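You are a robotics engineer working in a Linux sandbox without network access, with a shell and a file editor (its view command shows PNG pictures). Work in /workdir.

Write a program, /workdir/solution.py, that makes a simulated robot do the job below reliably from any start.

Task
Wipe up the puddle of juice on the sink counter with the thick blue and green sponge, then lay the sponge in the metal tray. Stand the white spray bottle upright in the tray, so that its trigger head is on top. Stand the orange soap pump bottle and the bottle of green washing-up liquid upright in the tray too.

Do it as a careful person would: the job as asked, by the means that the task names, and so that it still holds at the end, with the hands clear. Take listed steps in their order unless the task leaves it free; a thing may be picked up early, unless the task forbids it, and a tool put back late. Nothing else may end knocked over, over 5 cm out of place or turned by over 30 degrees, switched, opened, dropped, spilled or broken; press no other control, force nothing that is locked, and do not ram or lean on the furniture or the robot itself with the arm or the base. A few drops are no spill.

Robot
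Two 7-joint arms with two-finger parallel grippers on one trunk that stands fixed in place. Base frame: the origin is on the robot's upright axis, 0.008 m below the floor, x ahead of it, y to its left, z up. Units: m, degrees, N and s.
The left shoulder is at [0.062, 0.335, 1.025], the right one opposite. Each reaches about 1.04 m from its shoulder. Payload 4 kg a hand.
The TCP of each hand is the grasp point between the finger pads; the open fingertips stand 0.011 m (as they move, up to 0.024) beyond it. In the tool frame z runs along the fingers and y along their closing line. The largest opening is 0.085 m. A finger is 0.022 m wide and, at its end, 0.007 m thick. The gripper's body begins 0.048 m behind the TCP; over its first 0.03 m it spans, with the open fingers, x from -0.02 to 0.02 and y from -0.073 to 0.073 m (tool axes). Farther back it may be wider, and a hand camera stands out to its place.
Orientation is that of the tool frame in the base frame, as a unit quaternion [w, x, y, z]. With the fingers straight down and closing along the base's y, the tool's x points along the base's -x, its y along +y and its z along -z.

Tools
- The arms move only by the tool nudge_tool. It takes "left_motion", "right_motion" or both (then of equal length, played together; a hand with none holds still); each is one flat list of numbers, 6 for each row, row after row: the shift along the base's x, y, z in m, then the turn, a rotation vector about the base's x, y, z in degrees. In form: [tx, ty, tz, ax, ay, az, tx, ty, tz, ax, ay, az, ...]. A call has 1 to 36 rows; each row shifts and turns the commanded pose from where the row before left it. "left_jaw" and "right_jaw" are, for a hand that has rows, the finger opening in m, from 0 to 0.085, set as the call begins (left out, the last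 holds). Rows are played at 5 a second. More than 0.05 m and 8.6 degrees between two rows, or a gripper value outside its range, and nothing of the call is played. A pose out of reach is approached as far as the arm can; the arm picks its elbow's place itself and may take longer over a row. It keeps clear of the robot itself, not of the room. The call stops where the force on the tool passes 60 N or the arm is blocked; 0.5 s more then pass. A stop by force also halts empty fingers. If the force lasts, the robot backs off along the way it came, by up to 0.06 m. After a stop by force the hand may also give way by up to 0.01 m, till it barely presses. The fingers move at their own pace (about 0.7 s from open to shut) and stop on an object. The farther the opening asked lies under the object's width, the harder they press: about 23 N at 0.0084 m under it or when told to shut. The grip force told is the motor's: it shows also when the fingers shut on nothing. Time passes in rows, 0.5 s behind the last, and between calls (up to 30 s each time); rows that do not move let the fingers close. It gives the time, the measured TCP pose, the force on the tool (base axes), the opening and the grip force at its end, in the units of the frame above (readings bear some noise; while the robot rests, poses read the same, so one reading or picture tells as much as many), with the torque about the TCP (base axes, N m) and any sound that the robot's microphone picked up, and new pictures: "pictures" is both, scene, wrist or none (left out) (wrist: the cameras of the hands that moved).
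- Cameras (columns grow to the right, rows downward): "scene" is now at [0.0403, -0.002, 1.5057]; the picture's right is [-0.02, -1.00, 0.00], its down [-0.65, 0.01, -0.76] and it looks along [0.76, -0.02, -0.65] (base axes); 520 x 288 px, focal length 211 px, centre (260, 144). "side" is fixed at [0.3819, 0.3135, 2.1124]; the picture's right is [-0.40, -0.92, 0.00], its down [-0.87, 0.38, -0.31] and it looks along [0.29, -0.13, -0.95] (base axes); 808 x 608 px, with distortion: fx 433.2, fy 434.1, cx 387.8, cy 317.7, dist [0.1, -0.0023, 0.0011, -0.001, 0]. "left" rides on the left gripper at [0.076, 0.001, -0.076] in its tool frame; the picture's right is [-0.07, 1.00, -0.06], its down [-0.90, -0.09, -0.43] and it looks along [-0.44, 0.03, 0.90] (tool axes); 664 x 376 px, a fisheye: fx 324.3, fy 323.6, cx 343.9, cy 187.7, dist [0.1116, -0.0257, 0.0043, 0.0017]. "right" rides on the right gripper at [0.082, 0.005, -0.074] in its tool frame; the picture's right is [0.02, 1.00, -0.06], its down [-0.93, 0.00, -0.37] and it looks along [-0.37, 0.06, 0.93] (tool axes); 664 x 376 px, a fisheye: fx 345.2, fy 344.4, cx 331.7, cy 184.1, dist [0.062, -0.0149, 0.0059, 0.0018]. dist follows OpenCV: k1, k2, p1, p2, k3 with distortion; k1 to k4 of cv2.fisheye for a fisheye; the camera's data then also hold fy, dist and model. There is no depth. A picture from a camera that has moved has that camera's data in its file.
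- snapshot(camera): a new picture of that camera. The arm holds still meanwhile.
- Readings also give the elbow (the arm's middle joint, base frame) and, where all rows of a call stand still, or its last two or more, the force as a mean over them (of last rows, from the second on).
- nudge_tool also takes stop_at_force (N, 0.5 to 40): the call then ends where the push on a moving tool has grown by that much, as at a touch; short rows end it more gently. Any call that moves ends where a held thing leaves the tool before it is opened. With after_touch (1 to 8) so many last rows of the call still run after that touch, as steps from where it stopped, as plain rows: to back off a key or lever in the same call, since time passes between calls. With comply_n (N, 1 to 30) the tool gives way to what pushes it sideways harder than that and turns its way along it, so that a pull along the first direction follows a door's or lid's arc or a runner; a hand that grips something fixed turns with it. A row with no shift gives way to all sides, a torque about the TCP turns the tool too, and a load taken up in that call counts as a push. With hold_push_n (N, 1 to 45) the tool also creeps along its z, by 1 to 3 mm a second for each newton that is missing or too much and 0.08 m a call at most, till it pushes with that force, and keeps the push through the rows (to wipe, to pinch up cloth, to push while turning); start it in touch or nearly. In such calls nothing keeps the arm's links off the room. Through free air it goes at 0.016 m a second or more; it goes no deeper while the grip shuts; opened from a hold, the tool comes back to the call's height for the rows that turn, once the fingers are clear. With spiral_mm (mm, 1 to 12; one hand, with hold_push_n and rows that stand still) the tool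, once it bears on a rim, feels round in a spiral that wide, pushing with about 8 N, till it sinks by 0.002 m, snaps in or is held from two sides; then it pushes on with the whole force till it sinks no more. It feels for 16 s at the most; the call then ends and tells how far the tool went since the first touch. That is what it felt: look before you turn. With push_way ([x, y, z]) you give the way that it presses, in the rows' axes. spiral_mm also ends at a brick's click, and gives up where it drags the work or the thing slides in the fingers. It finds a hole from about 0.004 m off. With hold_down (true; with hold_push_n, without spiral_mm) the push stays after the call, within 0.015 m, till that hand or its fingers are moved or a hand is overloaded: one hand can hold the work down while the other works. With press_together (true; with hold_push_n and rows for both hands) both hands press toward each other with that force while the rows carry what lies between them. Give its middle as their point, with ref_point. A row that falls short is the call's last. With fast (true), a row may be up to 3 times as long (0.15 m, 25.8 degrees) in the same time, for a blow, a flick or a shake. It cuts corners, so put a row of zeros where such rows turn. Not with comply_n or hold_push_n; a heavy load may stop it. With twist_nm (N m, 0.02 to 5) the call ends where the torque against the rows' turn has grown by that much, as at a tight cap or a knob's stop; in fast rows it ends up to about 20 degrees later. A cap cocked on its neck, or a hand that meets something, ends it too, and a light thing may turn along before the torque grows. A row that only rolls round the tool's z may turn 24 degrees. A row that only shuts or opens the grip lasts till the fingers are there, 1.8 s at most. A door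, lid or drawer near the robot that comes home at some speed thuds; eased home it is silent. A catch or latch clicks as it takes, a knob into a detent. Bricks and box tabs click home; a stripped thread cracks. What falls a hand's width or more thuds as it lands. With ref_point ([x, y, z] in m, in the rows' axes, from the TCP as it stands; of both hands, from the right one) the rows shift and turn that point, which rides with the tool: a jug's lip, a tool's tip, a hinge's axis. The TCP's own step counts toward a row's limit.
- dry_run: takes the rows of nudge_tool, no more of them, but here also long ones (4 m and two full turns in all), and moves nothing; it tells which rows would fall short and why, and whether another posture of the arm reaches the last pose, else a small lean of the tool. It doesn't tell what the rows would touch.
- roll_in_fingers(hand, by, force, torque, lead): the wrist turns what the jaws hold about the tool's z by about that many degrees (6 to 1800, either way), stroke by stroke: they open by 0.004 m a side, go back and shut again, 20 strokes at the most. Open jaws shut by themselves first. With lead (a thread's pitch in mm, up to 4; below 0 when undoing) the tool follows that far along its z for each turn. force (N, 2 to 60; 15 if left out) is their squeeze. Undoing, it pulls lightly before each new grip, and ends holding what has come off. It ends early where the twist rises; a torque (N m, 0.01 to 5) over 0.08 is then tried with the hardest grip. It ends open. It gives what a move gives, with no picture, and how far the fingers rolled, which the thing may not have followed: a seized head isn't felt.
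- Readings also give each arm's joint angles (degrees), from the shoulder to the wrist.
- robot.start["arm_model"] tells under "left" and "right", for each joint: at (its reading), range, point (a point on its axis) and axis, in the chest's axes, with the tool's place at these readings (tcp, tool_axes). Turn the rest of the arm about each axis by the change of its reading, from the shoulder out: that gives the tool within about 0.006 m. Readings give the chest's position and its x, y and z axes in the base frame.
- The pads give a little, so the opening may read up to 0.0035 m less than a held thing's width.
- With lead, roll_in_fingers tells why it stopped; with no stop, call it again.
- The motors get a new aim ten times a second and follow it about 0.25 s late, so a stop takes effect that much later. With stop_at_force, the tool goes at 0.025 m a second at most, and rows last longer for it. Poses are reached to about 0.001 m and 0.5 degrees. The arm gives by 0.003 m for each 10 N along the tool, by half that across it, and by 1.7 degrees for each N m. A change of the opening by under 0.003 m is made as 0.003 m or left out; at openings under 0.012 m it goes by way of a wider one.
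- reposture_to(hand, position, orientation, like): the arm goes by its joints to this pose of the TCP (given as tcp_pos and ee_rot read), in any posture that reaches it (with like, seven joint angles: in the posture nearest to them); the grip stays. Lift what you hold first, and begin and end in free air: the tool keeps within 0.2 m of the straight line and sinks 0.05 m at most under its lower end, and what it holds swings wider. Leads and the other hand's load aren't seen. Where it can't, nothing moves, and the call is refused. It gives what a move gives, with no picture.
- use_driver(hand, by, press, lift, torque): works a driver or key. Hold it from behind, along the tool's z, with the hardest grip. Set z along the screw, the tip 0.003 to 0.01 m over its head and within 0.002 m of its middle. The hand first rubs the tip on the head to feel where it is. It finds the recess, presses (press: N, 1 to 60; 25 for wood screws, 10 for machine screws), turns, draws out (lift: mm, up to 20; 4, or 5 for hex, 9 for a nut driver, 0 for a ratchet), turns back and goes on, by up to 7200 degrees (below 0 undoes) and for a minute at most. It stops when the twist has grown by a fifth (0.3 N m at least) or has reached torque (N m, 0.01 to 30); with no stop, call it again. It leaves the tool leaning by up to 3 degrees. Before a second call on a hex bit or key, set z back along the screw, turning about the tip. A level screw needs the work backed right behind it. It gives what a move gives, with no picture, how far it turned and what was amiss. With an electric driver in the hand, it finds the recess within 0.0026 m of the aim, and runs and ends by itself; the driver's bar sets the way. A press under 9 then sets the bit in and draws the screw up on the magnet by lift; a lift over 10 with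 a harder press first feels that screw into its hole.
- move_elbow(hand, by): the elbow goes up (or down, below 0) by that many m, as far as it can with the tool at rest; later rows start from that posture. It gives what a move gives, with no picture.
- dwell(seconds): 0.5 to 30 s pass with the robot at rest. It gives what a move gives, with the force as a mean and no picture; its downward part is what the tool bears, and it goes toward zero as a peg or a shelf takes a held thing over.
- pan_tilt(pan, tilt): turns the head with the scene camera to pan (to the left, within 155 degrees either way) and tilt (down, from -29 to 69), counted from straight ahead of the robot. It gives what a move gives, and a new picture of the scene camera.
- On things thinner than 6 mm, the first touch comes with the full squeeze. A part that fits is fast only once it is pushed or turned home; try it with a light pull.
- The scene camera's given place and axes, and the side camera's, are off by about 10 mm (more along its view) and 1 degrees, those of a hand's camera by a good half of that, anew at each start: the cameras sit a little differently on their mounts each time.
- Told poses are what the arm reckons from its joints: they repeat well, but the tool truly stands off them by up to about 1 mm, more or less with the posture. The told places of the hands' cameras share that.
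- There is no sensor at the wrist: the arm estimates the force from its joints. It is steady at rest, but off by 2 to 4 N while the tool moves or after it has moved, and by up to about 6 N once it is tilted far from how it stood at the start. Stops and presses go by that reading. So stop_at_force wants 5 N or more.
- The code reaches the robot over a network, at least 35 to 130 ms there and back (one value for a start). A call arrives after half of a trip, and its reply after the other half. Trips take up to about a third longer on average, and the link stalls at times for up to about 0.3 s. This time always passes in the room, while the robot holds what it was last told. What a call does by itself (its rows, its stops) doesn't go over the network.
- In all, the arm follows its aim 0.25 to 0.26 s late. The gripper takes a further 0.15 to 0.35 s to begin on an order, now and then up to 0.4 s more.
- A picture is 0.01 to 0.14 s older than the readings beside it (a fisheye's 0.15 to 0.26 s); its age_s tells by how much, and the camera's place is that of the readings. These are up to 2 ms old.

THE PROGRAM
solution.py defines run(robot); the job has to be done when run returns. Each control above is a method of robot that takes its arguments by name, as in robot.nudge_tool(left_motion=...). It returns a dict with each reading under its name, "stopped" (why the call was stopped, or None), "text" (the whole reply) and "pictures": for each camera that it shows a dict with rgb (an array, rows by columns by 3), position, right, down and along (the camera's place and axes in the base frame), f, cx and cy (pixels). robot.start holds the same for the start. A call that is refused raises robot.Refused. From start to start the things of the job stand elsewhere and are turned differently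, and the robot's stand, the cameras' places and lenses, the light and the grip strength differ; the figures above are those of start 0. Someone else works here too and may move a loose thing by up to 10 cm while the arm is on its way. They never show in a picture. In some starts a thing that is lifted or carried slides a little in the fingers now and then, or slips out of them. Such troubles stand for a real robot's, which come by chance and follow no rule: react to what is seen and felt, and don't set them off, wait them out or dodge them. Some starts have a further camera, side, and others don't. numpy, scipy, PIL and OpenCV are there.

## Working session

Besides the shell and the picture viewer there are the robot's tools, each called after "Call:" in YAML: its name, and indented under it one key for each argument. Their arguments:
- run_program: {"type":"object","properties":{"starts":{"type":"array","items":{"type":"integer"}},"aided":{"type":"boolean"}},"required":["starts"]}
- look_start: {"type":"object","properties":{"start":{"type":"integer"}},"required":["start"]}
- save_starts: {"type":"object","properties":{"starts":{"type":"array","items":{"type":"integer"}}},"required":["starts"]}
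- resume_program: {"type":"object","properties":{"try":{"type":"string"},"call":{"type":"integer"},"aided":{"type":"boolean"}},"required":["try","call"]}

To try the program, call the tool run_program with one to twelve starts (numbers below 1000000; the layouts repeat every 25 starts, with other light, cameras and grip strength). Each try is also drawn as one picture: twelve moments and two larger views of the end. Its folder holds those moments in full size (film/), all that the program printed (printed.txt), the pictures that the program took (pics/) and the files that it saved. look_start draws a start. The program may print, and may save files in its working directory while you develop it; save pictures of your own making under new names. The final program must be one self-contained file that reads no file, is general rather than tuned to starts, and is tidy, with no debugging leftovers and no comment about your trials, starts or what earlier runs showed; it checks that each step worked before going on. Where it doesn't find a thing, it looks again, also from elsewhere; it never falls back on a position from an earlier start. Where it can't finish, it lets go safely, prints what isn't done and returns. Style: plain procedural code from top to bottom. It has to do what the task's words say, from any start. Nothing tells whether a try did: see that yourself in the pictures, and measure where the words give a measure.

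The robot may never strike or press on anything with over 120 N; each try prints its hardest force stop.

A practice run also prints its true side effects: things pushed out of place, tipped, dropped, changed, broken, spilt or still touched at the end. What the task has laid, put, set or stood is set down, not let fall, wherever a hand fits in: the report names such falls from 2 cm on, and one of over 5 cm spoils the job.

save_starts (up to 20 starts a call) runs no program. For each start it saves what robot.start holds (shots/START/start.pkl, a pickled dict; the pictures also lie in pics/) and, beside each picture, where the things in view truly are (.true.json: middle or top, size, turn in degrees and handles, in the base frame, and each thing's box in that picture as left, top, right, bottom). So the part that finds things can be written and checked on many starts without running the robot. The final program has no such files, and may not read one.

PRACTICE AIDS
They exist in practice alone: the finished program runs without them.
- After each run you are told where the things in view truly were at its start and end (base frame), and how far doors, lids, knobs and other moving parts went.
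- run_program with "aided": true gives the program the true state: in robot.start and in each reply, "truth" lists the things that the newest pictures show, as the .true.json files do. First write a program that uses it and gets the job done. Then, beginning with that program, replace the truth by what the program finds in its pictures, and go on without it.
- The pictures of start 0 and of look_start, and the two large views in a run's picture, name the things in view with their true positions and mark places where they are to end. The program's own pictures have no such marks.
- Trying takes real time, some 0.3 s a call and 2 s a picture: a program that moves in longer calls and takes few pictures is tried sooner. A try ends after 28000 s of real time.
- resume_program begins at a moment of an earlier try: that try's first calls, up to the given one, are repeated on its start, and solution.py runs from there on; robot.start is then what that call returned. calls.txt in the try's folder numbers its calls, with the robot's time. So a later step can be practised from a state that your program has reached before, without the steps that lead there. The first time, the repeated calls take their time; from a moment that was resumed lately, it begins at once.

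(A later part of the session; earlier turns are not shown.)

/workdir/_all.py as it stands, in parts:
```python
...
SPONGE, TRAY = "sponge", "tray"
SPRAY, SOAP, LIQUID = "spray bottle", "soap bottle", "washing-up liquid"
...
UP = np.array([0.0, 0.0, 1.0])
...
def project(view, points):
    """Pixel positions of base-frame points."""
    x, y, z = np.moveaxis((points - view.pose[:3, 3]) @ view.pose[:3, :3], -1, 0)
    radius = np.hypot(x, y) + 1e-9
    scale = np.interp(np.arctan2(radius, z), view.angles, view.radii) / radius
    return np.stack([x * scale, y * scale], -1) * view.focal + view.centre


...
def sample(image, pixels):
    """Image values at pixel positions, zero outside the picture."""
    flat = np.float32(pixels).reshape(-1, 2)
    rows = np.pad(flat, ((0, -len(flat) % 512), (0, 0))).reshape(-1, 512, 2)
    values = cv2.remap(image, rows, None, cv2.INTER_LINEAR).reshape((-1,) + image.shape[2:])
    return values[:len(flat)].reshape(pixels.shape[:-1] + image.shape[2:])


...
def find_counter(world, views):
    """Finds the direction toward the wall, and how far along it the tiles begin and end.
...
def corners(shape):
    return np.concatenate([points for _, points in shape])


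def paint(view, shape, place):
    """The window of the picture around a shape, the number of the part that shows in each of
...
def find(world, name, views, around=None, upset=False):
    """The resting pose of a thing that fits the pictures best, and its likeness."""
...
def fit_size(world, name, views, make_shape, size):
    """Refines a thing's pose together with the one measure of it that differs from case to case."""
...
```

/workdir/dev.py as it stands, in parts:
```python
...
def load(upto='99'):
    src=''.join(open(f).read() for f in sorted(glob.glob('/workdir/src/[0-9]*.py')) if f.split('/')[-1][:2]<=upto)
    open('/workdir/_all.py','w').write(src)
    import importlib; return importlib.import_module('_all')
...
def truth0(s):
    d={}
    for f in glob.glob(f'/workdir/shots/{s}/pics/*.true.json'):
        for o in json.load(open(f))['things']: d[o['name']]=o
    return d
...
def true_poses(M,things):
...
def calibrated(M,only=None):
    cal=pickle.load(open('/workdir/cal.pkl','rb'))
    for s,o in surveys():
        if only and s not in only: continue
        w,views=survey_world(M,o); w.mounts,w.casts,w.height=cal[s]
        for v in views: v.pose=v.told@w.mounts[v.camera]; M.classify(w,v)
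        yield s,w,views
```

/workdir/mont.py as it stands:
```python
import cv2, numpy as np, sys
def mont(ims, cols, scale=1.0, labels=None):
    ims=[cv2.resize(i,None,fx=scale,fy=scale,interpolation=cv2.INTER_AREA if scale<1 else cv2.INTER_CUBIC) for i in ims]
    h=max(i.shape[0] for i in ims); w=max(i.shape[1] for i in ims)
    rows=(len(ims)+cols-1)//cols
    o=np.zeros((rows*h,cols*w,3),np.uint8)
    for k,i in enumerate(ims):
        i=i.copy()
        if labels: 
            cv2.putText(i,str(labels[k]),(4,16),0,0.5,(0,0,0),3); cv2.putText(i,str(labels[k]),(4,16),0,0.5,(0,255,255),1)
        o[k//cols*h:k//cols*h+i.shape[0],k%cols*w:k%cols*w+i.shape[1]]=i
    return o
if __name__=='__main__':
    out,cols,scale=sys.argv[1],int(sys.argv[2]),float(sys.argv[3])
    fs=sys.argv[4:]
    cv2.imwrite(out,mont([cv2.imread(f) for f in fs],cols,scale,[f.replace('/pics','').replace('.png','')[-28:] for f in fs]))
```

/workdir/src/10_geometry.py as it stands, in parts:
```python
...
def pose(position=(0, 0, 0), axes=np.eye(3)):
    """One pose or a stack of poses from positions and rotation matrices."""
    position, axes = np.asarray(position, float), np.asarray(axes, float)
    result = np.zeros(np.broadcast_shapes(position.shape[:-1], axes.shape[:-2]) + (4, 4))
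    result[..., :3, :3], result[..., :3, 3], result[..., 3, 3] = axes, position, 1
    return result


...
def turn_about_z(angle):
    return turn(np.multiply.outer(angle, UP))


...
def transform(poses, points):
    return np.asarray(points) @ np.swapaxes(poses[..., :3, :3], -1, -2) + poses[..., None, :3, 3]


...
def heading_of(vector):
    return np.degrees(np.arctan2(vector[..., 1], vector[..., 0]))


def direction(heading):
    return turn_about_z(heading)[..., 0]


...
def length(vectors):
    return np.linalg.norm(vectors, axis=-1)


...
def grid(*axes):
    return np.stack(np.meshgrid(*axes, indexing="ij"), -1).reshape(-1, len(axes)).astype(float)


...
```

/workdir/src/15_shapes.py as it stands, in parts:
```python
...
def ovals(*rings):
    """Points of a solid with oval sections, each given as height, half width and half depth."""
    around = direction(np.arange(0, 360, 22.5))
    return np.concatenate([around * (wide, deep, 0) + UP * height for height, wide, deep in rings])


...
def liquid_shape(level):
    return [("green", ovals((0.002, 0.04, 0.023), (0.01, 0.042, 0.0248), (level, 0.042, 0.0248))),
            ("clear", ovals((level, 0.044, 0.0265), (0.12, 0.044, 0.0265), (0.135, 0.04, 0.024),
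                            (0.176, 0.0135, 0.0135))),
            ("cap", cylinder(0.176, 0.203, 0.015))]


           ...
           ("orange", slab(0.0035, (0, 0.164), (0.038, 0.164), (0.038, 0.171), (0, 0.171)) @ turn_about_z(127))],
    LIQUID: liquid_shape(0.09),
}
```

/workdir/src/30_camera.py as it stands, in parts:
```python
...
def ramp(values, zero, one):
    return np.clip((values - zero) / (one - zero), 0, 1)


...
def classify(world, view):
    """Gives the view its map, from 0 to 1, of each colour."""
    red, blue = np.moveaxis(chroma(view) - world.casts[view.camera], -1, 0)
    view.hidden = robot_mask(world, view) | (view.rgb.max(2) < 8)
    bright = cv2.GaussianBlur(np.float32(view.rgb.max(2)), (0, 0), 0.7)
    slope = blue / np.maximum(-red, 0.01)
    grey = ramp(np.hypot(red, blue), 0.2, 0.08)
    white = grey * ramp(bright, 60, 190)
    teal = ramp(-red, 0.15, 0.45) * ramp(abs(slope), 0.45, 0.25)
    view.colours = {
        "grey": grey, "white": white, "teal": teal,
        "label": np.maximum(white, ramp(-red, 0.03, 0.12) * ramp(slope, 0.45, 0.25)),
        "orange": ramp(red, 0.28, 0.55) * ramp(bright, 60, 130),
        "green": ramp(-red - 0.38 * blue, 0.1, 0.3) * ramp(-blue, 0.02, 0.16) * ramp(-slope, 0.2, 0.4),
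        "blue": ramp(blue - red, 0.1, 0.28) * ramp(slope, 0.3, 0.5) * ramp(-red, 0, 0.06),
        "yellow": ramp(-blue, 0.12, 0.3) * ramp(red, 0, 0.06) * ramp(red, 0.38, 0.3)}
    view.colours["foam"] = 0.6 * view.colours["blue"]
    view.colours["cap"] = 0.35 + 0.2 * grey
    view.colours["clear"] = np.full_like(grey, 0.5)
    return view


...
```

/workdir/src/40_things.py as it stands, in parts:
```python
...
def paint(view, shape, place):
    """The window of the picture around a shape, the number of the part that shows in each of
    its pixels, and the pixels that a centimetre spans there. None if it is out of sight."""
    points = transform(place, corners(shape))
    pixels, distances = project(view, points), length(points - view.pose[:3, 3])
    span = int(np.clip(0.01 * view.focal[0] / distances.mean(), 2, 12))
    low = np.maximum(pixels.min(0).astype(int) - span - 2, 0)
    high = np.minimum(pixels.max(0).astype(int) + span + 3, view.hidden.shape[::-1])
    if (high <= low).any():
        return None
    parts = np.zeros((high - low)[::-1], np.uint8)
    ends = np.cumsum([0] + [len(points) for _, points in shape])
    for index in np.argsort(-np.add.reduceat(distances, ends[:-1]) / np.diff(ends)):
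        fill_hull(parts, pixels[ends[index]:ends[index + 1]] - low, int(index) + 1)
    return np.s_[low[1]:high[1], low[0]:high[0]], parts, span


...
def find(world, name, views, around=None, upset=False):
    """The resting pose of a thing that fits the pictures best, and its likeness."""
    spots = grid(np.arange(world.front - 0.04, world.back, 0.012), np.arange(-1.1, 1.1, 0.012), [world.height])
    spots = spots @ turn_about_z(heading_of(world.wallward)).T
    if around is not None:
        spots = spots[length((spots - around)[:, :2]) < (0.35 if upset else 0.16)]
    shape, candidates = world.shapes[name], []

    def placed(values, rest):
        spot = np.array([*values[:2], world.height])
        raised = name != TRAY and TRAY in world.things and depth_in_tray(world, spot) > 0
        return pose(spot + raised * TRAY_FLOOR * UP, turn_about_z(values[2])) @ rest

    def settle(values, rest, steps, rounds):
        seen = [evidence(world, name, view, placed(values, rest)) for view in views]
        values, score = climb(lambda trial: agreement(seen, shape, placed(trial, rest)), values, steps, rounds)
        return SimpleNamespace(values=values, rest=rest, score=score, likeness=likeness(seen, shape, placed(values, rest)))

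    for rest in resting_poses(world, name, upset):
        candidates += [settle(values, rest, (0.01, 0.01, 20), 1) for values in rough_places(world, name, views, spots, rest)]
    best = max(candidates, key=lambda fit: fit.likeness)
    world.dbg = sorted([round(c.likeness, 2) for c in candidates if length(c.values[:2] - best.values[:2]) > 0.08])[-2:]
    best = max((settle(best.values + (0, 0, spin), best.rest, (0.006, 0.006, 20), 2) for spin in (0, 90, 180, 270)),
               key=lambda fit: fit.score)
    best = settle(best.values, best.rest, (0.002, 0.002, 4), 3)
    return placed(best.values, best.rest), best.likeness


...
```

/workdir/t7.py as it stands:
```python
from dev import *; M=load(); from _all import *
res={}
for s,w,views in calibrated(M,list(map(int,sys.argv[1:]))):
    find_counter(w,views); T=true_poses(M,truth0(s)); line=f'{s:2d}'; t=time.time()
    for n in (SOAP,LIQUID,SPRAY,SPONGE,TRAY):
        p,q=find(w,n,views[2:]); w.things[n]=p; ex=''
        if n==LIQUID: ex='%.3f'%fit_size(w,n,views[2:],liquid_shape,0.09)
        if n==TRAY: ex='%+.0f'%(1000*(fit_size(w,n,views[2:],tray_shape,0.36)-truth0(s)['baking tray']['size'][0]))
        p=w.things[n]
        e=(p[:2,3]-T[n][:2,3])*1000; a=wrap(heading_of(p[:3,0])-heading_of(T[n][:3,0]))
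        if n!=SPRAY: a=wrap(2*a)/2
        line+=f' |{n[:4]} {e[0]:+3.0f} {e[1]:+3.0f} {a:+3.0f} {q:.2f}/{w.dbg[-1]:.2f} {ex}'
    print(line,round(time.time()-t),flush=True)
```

```bash
cd /workdir && sed -i 's/world.dbg = sorted(\[/world.dbg = sorted([0]+[/' src/40_things.py && export OMP_NUM_THREADS=1 OPENBLAS_NUM_THREADS=1 && (python3 t7.py 0 1 2 3 4 5 6 7 8 > /tmp/a & python3 t7.py 9 10 11 13 14 15 16 18 19 > /tmp/b; wait; cat /tmp/a /tmp/b)
```

```text
 0 |soap  -2  +2  +3 0.83/0.56  |wash -442 +152 +22 0.60/0.64 0.100 |spra  +1  +4  +0 0.80/0.28  |spon +444 -149 -21 0.44/0.00  |tray  -2  +2  +0 0.87/0.00 +2 3
 1 |soap  +0  +1  +4 0.82/0.00  |wash -79 +656 -56 0.65/0.50 0.099 |spra  -0  -1  +1 0.75/0.26  |spon  +3  -1  -1 0.75/0.52  |tray  -3  -0  +0 0.87/0.00 -1 2
 2 |soap  -1  +3  +3 0.64/0.39  |wash  +7  -3 -16 0.74/0.54 0.127 |spra  +0  +1  +0 0.77/0.27  |spon  -3  +2  +0 0.89/0.01  |tray  -2  +1  -0 0.89/0.29 +0 3
 3 |soap  -2  +4 +18 0.58/0.35  |wash +10  +7 -11 0.66/0.55 0.120 |spra  +0  +1  +0 0.67/0.26  |spon  +1  +0  +0 0.86/0.11  |tray  -4  -1  +0 0.49/0.27 +4 3
 4 |soap  +3  -1  +0 0.78/0.67  |wash +12  +1 -12 0.79/0.54 0.127 |spra  +0  -1  +0 0.75/0.29  |spon  +4  +1  -1 0.86/0.00  |tray  +2  -3  -0 0.92/0.31 +1 3
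 5 |soap  +1  +1  +6 0.67/0.16  |wash +14  +8 -24 0.71/0.58 0.125 |spra  +3  -0  +0 0.75/0.24  |spon  +2  +1  -0 0.86/0.08  |tray  -2  +0  +0 0.52/0.00 +3 3
 6 |soap  +3  +2  +2 0.83/0.40  |wash  +9  +7 +12 0.75/0.62 0.132 |spra  +3  -2  +0 0.82/0.26  |spon  +3  +0  +0 0.87/0.00  |tray  -2  -2  -0 0.85/0.26 +0 3
 7 |soap  -1  -1  +1 0.82/0.37  |wash  +8  +8 +17 0.81/0.55 0.140 |spra  +0  +1  +1 0.72/0.25  |spon  +0  +0  -2 0.89/0.00  |tray  -3  -2  +0 0.89/0.00 +3 3
 8 |soap  -2  +2  +3 0.81/0.18  |wash +11  +0 -15 0.70/0.46 0.120 |spra  +2  +1  +1 0.71/0.26  |spon  +1  -3  +0 0.84/0.16  |tray  -1  -4  +0 0.90/0.00 -2 3
 9 |soap  +3  +1  -3 0.63/0.27  |wash +13 +10 -15 0.67/0.54 0.144 |spra  +3  +1  +0 0.75/0.28  |spon  +3  +2  -0 0.87/0.00  |tray  +0  -0  +0 0.78/0.00 +6 3
10 |soap  +2  -0  -2 0.79/0.00  |wash  +8  +7 +10 0.74/0.51 0.125 |spra  -1  +1  +2 0.76/0.25  |spon  +4  -1  -1 0.85/0.00  |tray  -1  -1  +0 0.59/0.00 +4 3
11 |soap  +3  +1 +10 0.77/0.00  |wash +16  -9 -11 0.63/0.57 0.125 |spra  +2  -2  +0 0.78/0.24  |spon  +2  -0  +0 0.90/0.00  |tray  -1  -2  -0 0.56/0.00 +1 3
13 |soap  -1  -0  +7 0.73/0.00  |wash  +8 +12 +11 0.60/0.39 0.140 |spra  -1  +1  +1 0.76/0.25  |spon  -1  +0  -0 0.87/0.00  |tray  -3  -2  +0 0.81/0.27 +1 3
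14 |soap  +1  +0  +0 0.69/0.34  |wash  +4  +9 +14 0.72/0.57 0.120 |spra  -0  +2  +1 0.71/0.29  |spon  +4  +3  +1 0.85/0.42  |tray  -0  -1  +0 0.58/0.00 +1 3
15 |soap  -2  +1  +5 0.73/0.55  |wash  +4  +6  +9 0.76/0.55 0.120 |spra  -0  +2  +0 0.78/0.27  |spon  +1  -0  +2 0.88/0.22  |tray  -2  -1  +0 0.94/0.30 -1 3
16 |soap  -2  +2  +1 0.76/0.21  |wash  +9 +10 +10 0.68/0.58 0.140 |spra  -0  +4  +2 0.61/0.24  |spon  +1  +1  +1 0.85/0.41  |tray  -2  -2  +0 0.91/0.00 +1 4
18 |soap  -1  +1  +9 0.68/0.00  |wash  +5 +15 +24 0.70/0.44 0.130 |spra  -4  +2  +2 0.81/0.26  |spon  +1  +1  +1 0.84/0.00  |tray  -3  -2  +0 0.71/0.00 +5 4
19 |soap  +3  +2  +2 0.73/0.36  |wash +12  +9 +10 0.73/0.52 0.130 |spra  -0  +0  -6 0.74/0.26  |spon  +4  -0  -1 0.86/0.42  |tray  +0  -1  -0 0.82/0.37 +2 3
```

```bash
cd /workdir && cat >> dev.py <<'EOF'
def overlay(M,view,shape,place,size=220,colour=None,draw=True):
    import numpy as np,cv2
    px=M.project(view,M.transform(place,M.corners(shape))); c=(px.max(0)+px.min(0))/2; r=np.ptp(px,axis=0).max()*0.6; k=size/2/r
    A=np.array([[k,0,size/2-k*c[0]],[0,k,size/2-k*c[1]]])
    src=view.rgb[...,::-1] if colour is None else np.uint8(np.dstack([view.colours[colour]*255]*3))
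    im=cv2.warpAffine(np.ascontiguousarray(src),A,(size,size),flags=cv2.INTER_CUBIC)
    for col,p in shape if draw else []:
        h=cv2.convexHull(np.int32(((M.project(view,M.transform(place,p))-c)*k+size/2)*16)); cv2.polylines(im,[h],True,(255,0,255),1,cv2.LINE_AA,4)
    return im
EOF
cat > t8.py <<'EOF'
from dev import *; M=load(); from _all import *
ims=[]
for s,w,views in calibrated(M,[0,1,5,9,13]):
    T=true_poses(M,truth0(s))
    for i in (2,4,5,6):
        ims+=[overlay(M,views[i],w.shapes[LIQUID],T[LIQUID],draw=False),overlay(M,views[i],w.shapes[LIQUID],T[LIQUID],colour='green')]
cv2.imwrite('v/b.png',mont(ims,8,1))
EOF
python3 t8.py
```

```text
(no output)
```

View /workdir/v/b.png

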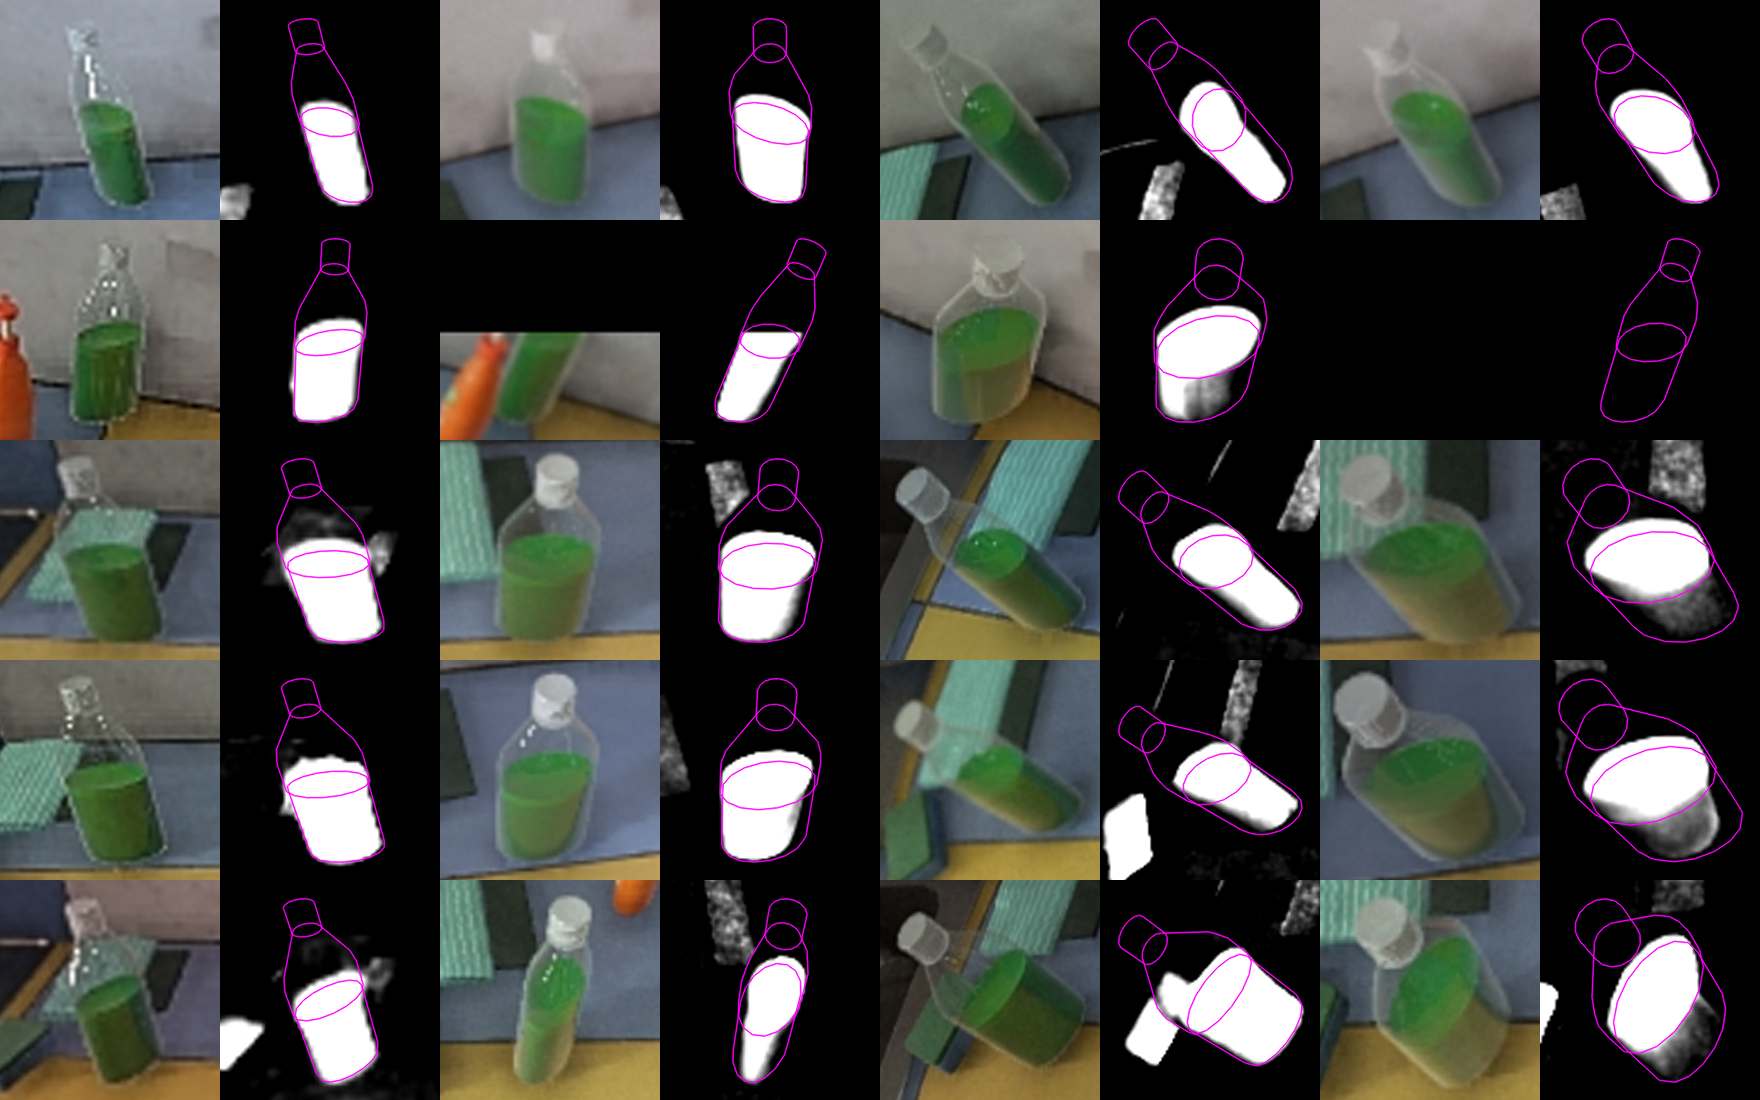

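```bash
cd /workdir && python3 - <<'EOF'
s=open('src/15_shapes.py').read()
s=s.replace('''    return [("green", ovals((0.002, 0.04, 0.023), (0.01, 0.042, 0.0248), (level, 0.042, 0.0248))),
''','''    return [("glossy green", ovals((0.002, 0.04, 0.023), (0.01, 0.042, 0.0248), (level, 0.042, 0.0248))),
            ("green", ovals((level, 0.042, 0.0248))),
''').replace('liquid_shape(0.09)','liquid_shape(0.098)')
open('src/15_shapes.py','w').write(s)
s=open('src/30_camera.py').read()
s=s.replace('''    view.colours["cap"] = 0.35 + 0.2 * grey
''','''    view.colours["glossy green"] = 0.35 + 0.5 * view.colours["green"]
    view.colours["cap"] = 0.2 + 0.5 * grey
''')
open('src/30_camera.py','w').write(s)
s=open('src/40_things.py').read()
s=s.replace('''    for index in np.argsort(-np.add.reduceat(distances, ends[:-1]) / np.diff(ends)):
''','''    depths = np.add.reduceat(distances, ends[:-1]) / np.diff(ends) + [colour == "clear" for colour, _ in shape]
    for index in np.argsort(-depths):
''')
open('src/40_things.py','w').write(s)
EOF
sed -i 's/(SOAP,LIQUID,SPRAY,SPONGE,TRAY)/(SOAP,SPRAY,SPONGE,LIQUID,TRAY)/; s/liquid_shape,0.09)/liquid_shape,0.098)/' t7.py
cat > par.sh <<'EOF'
export OMP_NUM_THREADS=1 OPENBLAS_NUM_THREADS=1
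python3 $1 0 1 2 3 4 5 6 7 8 > /tmp/a 2>&1 & python3 $1 9 10 11 13 14 15 16 18 19 > /tmp/b 2>&1; wait; cat /tmp/a /tmp/b
EOF
bash par.sh t7.py | cut -d'|' -f1,4,5
```

```text
 0 |spon  -1  -1  -0 0.90/0.43  |wash  -0  +1  -4 0.70/0.28 0.098 
 1 |spon  +2  -1  +0 0.89/0.52  |wash  +4  +0  +6 0.74/0.38 0.098 
 2 |spon  -3  +2  +0 0.89/0.01  |wash  +0  +1  -4 0.71/0.04 0.101 
 3 |spon  +1  +0  +0 0.86/0.11  |wash  +1  +1  -5 0.68/0.05 0.098 
 4 |spon  +4  +1  -1 0.86/0.54  |wash  +8  -3 -10 0.73/0.05 0.098 
 5 |spon  +2  +1  -0 0.86/0.08  |wash  +5  +2  -4 0.70/0.05 0.101 
 6 |spon  +3  +0  +0 0.87/0.00  |wash  +3  +1  -1 0.70/0.05 0.102 
 7 |spon  +0  +0  -2 0.89/0.50  |wash  +3  +2  +4 0.71/0.05 0.098 
 8 |spon  +1  -3  +0 0.84/0.41  |wash  +1  -2  -4 0.69/0.05 0.098 
 9 |spon  +3  +2  -0 0.87/0.47  |wash  +6  +3  -4 0.70/0.06 0.098 
10 |spon  +4  -1  -1 0.85/0.00  |wash  +3  -1  +1 0.67/0.05 0.103 
11 |spon  +2  -0  +0 0.90/0.45  |wash  +5  -2  -7 0.72/0.05 0.098 
13 |spon  -1  +0  -0 0.82/0.00  |wash  +2  +1  +3 0.69/0.05 0.098 
14 |spon  +4  +3  +1 0.85/0.40  |wash  +3  -1  -1 0.70/0.07 0.106 
15 |spon  +1  -0  +2 0.88/0.44  |wash  +1  +2  +6 0.67/0.05 0.098 
16 |spon  +1  +1  +1 0.85/0.46  |wash  +3  +2  +4 0.69/0.06 0.098 
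18 |spon  +1  +1  +1 0.84/0.53  |wash  +2  +3  +6 0.72/0.04 0.098 
19 |spon  +4  -0  -1 0.86/0.44  |wash  +1  +0  +6 0.71/0.08 0.103 
```

```bash
cd /workdir && cat > t9.py <<'EOF'
from dev import *; M=load(); from _all import *
ims=[];W={}
for s,w,views in calibrated(M):
    find_counter(w,views)
    for n in (SOAP,SPRAY,SPONGE,LIQUID,TRAY): w.things[n]=find(w,n,views[2:])[0]
    fit_size(w,TRAY,views[2:],tray_shape,0.36); W[s]=w
    a=np.cross(UP,w.wallward); tr=w.things[SPONGE][:3,3]
    g=grid(np.arange(w.front+0.29,w.front+0.01,-0.0015),tr@a+np.arange(0.05,-0.28,-0.0015),[w.height])@turn_about_z(heading_of(w.wallward)).T
    for i in (2,4,6):
        im=np.ascontiguousarray(sample(views[i].rgb,project(views[i],g)).reshape(187,-1,3)[...,::-1]); cv2.putText(im,str(s),(5,15),0,0.5,(0,0,0),1); ims.append(im)
pickle.dump(W,open('worlds.pkl','wb'))
cv2.imwrite('v/c.png',mont(ims,9,1))
EOF
python3 t9.py
```

```text
(no output)
```

View /workdir/v/c.png

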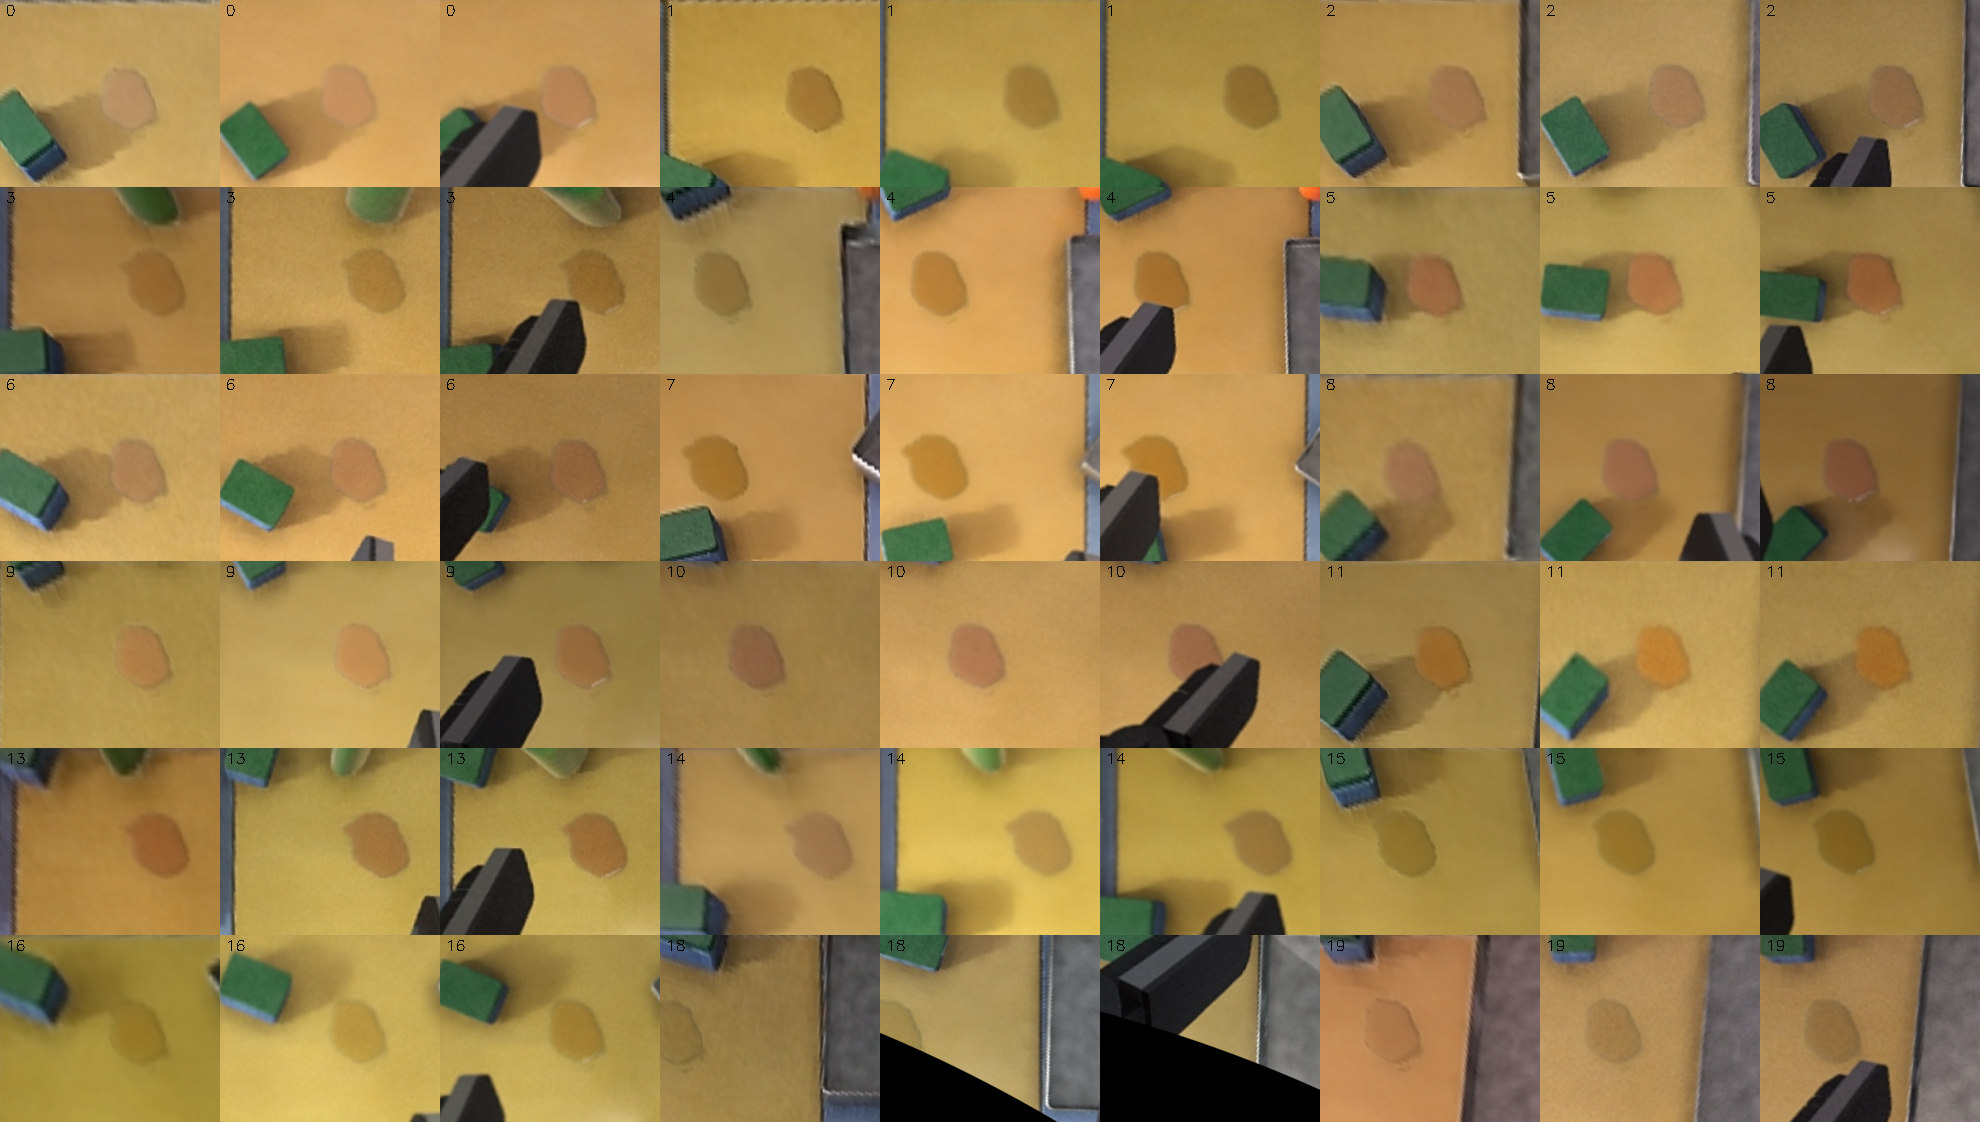

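```bash
cd /workdir && cat > src/45_puddle.py <<'EOF'


# ---------------------------------------------------------------- finding the puddle

def bare_counter(world, views, points):
    """A top view of a 2 mm grid on the counter, without the robot and the things: the second
    derivatives of its brightness, where it has the tiles' colours, and where it is seen at all."""
    bends = tile = weights = 0
    for view in views:
        shown = ~view.hidden
        for name, place in world.things.items():
            painted = paint(view, world.shapes[name], place)
            if painted:
                shown[painted[0]] &= painted[1] == 0
        pixels = project(view, points)
        weight = cv2.erode(np.float32(sample(np.float32(shown), pixels) > 0.99), np.ones((11, 11), np.uint8))
        weight *= (view.focal[0] / 300 / length(points - view.pose[:3, 3])) ** 2
        logs = np.log(np.float32(sample(view.rgb, pixels)) + 20) @ [0.3, 0.5, 0.2]
        bends = bends + weight * [ndimage.gaussian_filter(logs, 1.2, order) for order in ((2, 0), (1, 1), (0, 2))]
        tile = tile + weight * sample(view.colours["yellow"] + view.colours["blue"], pixels)
        weights = weights + weight
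    return bends / (weights + 1e-9), tile > 0.5 * weights, weights > 0


def find_puddle(world, views):
    """The outline of the best closed, sharp rim on the tiles, and how distinct it is."""
    xs, ys = np.arange(world.front, world.back, 0.002), np.arange(-1.1, 1.1, 0.002)
    points = (grid(xs, ys, [world.height]) @ turn_about_z(heading_of(world.wallward)).T).reshape(len(xs), -1, 3)
    bends, tile, _ = bare_counter(world, views, points)
    spokes = direction(np.arange(0, 360, 15))[:, :2]
    steps = np.round(spokes[:, None] * np.arange(8, 33)[:, None]).astype(int)
    rims, strengths = [], []
    for (dx, dy), offsets in zip(spokes, steps):
        tile_beyond = np.roll(tile, (-round(4 * dx), -round(4 * dy)), (0, 1))
        rims.append(np.float32(np.tensordot([dx * dx, 2 * dx * dy, dy * dy], bends, 1) * tile_beyond))
        spoke = np.zeros((65, 65), np.uint8)
        spoke[tuple(32 + offsets.T)] = 1
        strengths.append(cv2.dilate(rims[-1], spoke, borderValue=0))
    closed = np.sort(strengths, 0)[2:10].mean(0)
    middle = np.array(np.unravel_index(np.argmax(closed), closed.shape))
    cells = np.clip(middle + steps, 0, np.array(closed.shape) - 1)
    radii = ndimage.median_filter([np.argmax(rim[tuple(cell.T)]) for rim, cell in zip(rims, cells)], 3, mode="wrap")
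    rest = closed.copy(); rest[max(middle[0]-30,0):middle[0]+30, max(middle[1]-30,0):middle[1]+30] = 0; world.dbg = rest.max()
    return points[tuple(cells[np.arange(len(cells)), radii].T)], closed.max()
EOF
cat > t10.py <<'EOF'
from dev import *; M=load(); from _all import *
ims=[];W=pickle.load(open('worlds.pkl','rb'))
for s,w,views in calibrated(M):
    w=W[s]; t=time.time(); o,q=find_puddle(w,views[2:]); c=o.mean(0); w.puddle=o
    print(s,round(q*1000,1),round(w.dbg*1000,1),np.round(c,3),round(c@w.wallward-w.front,3),round(time.time()-t,1))
    g=grid(np.arange(0.1,-0.1,-0.001),np.arange(0.1,-0.1,-0.001),[0])+c
    im=np.ascontiguousarray(sample(views[2].rgb,project(views[2],g)).reshape(200,-1,3)[...,::-1]); cv2.putText(im,str(s),(5,15),0,0.5,(0,0,0),1); ims.append(im)
    for p in o-c: cv2.circle(im,(int(100-p[1]*1000),int(100-p[0]*1000)),1,(255,0,0),-1)
pickle.dump(W,open('worlds.pkl','wb'))
cv2.imwrite('v/c.png',mont(ims,9,1))
EOF
python3 t10.py
```

```text
0 14.4 11.5 [ 1.05  -0.21   0.928] 0.513 0.3
1 15.6 12.1 [ 0.502 -0.899  0.911] 0.518 0.2
2 8.7 8.4 [ 0.559 -1.057  0.925] 0.102 0.2
3 19.0 14.6 [ 0.512 -1.032  0.926] 0.097 0.2
4 11.9 10.2 [ 1.075 -0.234  0.914] 0.54 0.2
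5 12.4 12.3 [ 0.761 -0.704  0.911] 0.317 0.2
6 16.0 11.1 [ 0.609 -1.021  0.917] 0.277 0.3
7 13.0 11.6 [ 1.02  -0.332  0.91 ] 0.526 0.3
8 9.3 8.2 [ 1.016 -0.203  0.93 ] 0.513 0.2
9 13.6 10.2 [ 0.608 -0.973  0.919] 0.081 0.3
10 20.4 13.0 [ 0.58  -1.015  0.914] 0.095 0.3
11 11.9 11.2 [ 0.567 -0.897  0.914] 0.514 0.3
13 12.6 12.4 [ 0.738 -0.75   0.927] 0.27 0.2
14 11.9 8.4 [ 0.997 -0.295  0.912] 0.526 0.2
15 11.5 9.8 [ 0.99  -0.389  0.916] 0.518 0.2
16 15.4 12.9 [ 0.647 -0.962  0.917] 0.083 0.2
18 19.4 12.2 [0.9   0.418 0.919] 0.447 0.2
19 11.4 8.4 [ 0.992 -0.282  0.921] 0.521 0.2
```

View /workdir/v/c.png

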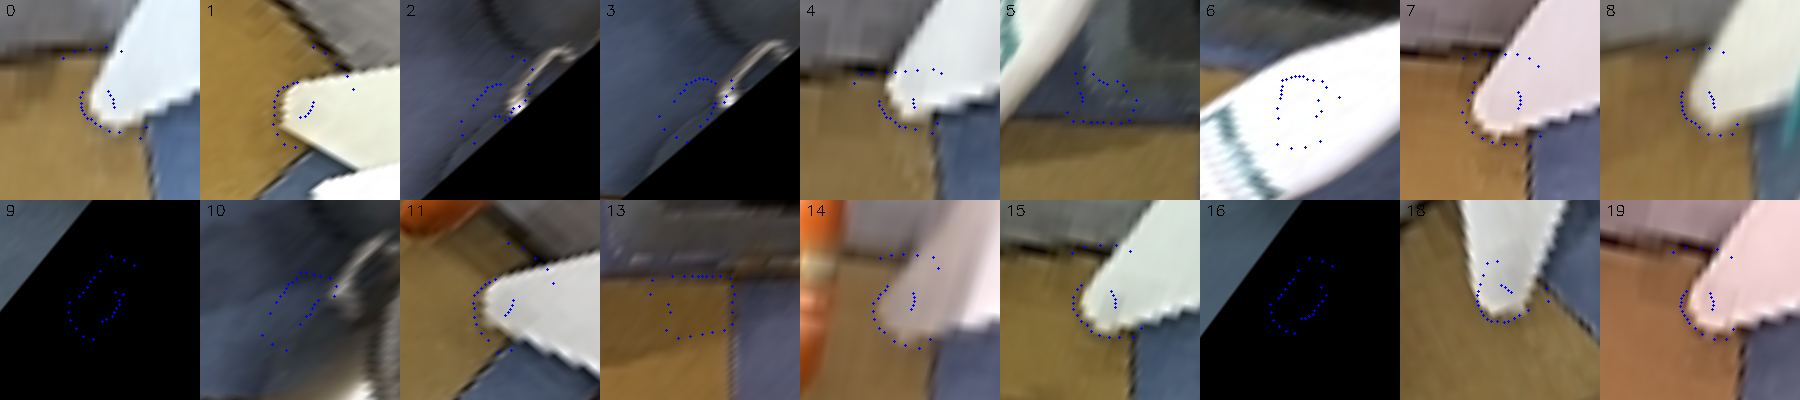

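```bash
cd /workdir && python3 - <<'EOF'
s=open('src/30_camera.py').read()
s=s.replace('''        "orange": ramp''','''        "warm": ramp(red, 0.03, 0.13) * ramp(red - blue, 0.15, 0.35),
        "orange": ramp''')
open('src/30_camera.py','w').write(s)
s=open('src/45_puddle.py').read()
s=s.replace("        shown = ~view.hidden\n","        shown = ~view.hidden & (cv2.blur(view.colours[\"warm\"] + view.colours[\"blue\"], (5, 5)) > 0.5)\n")
s=s.replace("    closed = np.sort(strengths, 0)[2:10].mean(0)\n","    strengths = np.sort(strengths, 0)\n    closed = strengths[2:10].mean(0) / (strengths[12:20].mean(0) + 0.004)\n")
open('src/45_puddle.py','w').write(s)
EOF
python3 t10.py
```

```text
0 431.5 403.2 [0.604 0.373 0.928] 0.141 0.3
1 565.5 313.9 [ 0.705 -0.19   0.911] 0.143 0.3
2 409.8 355.4 [0.64  0.324 0.925] 0.148 0.2
3 486.2 458.8 [0.645 0.361 0.926] 0.157 0.3
4 520.6 424.6 [0.627 0.382 0.914] 0.136 0.2
5 536.9 471.6 [0.652 0.335 0.911] 0.154 0.2
6 518.7 488.9 [0.607 0.147 0.917] 0.143 0.2
7 582.5 497.9 [0.651 0.322 0.91 ] 0.152 0.2
8 353.5 340.3 [ 0.767 -0.914  0.93 ] 0.209 0.3
9 443.5 437.4 [ 1.023 -0.978  0.919] 0.496 0.2
10 467.7 452.0 [0.617 0.348 0.914] 0.144 0.2
11 633.5 589.7 [1.178 0.2   0.914] 0.234 0.3
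13 541.5 515.8 [0.613 0.338 0.927] 0.145 0.3
14 515.1 386.6 [0.69  0.382 0.912] 0.15 0.3
15 560.9 457.5 [0.63  0.262 0.916] 0.152 0.3
16 472.7 391.0 [ 0.939 -1.021  0.917] 0.371 0.3
18 395.0 392.2 [ 0.893 -0.057  0.919] 0.109 0.3
19 511.2 502.8 [ 0.75  -1.103  0.921] 0.352 0.2
```

View /workdir/v/c.png

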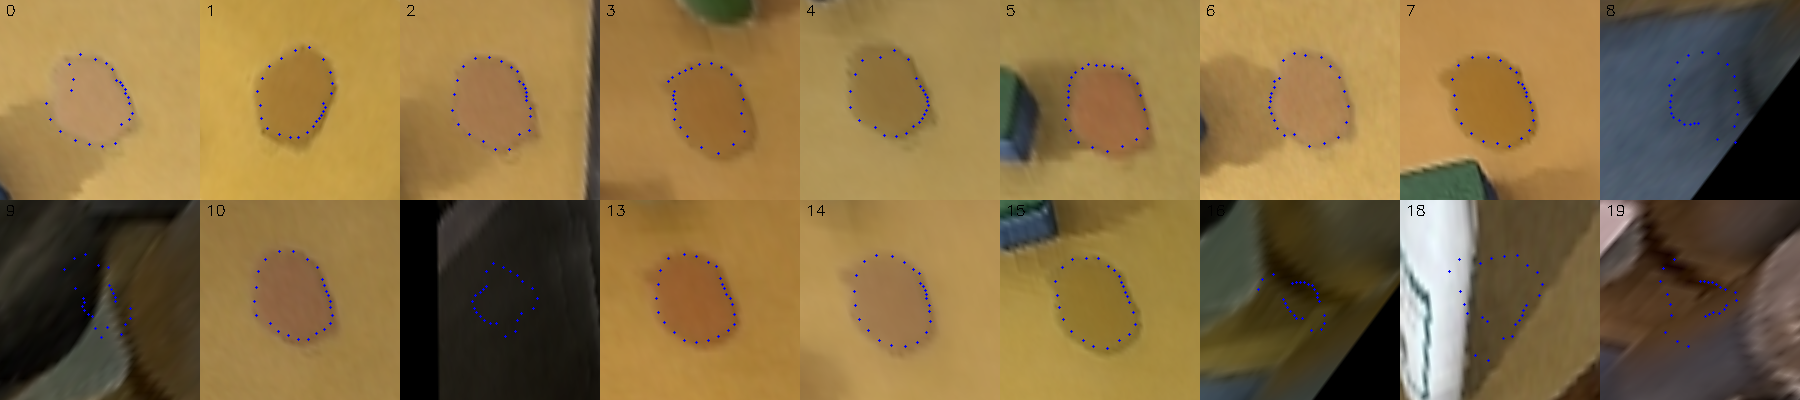

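```bash
cd /workdir && cat > src/45_puddle.py <<'EOF'


# ---------------------------------------------------------------- finding the puddle

def bare_counter(world, views, points):
    """A top view of a 2 mm grid on the counter, without the robot and the things: the first and
    second derivatives of its green light, which juice absorbs, and where it is seen at all."""
    derivatives = weights = 0
    for view in views:
        shown = ~view.hidden & (cv2.blur(view.colours["warm"] + view.colours["blue"], (5, 5)) > 0.5)
        for name, place in world.things.items():
            painted = paint(view, world.shapes[name], place)
            if painted:
                shown[painted[0]] &= painted[1] == 0
        pixels = project(view, points)
        weight = cv2.erode(np.float32(sample(np.float32(shown), pixels) > 0.99), np.ones((9, 9), np.uint8))
        weight *= (view.focal[0] / 300 / length(points - view.pose[:3, 3])) ** 2
        logs = np.log(sample(np.float32(view.rgb[..., 1]), pixels) + 20)
        derivatives = derivatives + weight * [ndimage.gaussian_filter(logs, 1.4, order)
                                              for order in ((1, 0), (0, 1), (2, 0), (1, 1), (0, 2))]
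        weights = weights + weight
    return derivatives / (weights + 1e-9), weights > 0


def find_puddle(world, views):
    """The oval on the tiles along which a sharp, dark rim is most distinct, and how distinct it is."""
    xs, ys = np.arange(world.front, world.back, 0.002), np.arange(-1.1, 1.1, 0.002)
    points = (grid(xs, ys, [world.height]) @ turn_about_z(heading_of(world.wallward)).T).reshape(len(xs), -1, 3)
    derivatives, _ = bare_counter(world, views, points)
    slopes, bends = (part / (ndimage.uniform_filter(np.sqrt(np.sum(part ** 2, 0)), 15) + floor)
                     for part, floor in ((derivatives[:2], 0.003), (derivatives[2:], 0.0015)))
    normals = direction(np.arange(0, 360, 10))[:, :2]
    rims = [np.clip(np.tensordot([x * x, 2 * x * y, y * y], bends, 1), -1, 1)
            + np.roll(np.clip(np.tensordot([x, y], slopes, 1), -1, 1), (-round(1.5 * x), -round(1.5 * y)), (0, 1))
            for x, y in normals]
    best = (-np.inf, None)
    allm = -1
    for radius, stretch, heading in grid(np.arange(13, 26, 1.5), [1.15], np.arange(0, 180, 30)):
        oval = turn_about_z(heading)[:2, :2] * (radius * stretch, radius / stretch)
        offsets = np.int32(np.round(normals @ oval / length(normals @ oval)[:, None] @ oval.T))
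        scores = sum(np.roll(rim, -offset, (0, 1)) for rim, offset in zip(rims, offsets)) / (2 * len(rims))
        allm = np.maximum(allm, scores)
        if scores.max() > best[0]:
            middle = np.unravel_index(np.argmax(scores), scores.shape)
            best = scores.max(), points[tuple(np.clip(middle + offsets, 0, np.array(scores.shape) - 1).T)]
    allm[max(middle[0]-30,0):middle[0]+30, max(middle[1]-30,0):middle[1]+30] = 0; world.dbg = allm.max()
    return best[::-1]
EOF
python3 t10.py
```

```text
0 610.5 592.6 [0.626 0.385 0.928] 0.164 0.7
1 961.5 524.6 [ 0.712 -0.184  0.911] 0.144 0.7
2 740.3 581.5 [0.641 0.329 0.925] 0.148 0.7
3 894.7 569.6 [0.635 0.347 0.926] 0.148 0.7
4 912.3 535.7 [0.636 0.395 0.914] 0.146 0.7
5 713.0 507.6 [0.644 0.329 0.911] 0.146 0.7
6 730.7 544.7 [0.607 0.136 0.917] 0.144 0.7
7 927.3 604.1 [0.649 0.33  0.91 ] 0.15 0.6
8 712.6 576.0 [0.605 0.399 0.93 ] 0.15 0.7
9 770.5 521.4 [0.615 0.395 0.919] 0.148 0.7
10 921.5 592.0 [0.621 0.353 0.914] 0.148 0.7
11 693.2 616.4 [ 0.731 -0.163  0.914] 0.144 0.6
13 911.7 638.6 [0.612 0.344 0.927] 0.144 0.7
14 933.4 557.1 [0.689 0.39  0.912] 0.148 0.7
15 926.4 596.1 [0.628 0.269 0.916] 0.15 0.7
16 794.2 575.1 [0.626 0.405 0.917] 0.146 0.7
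18 863.4 581.5 [0.232 0.666 0.919] 0.144 0.6
19 901.6 541.6 [0.674 0.389 0.921] 0.146 0.7
```

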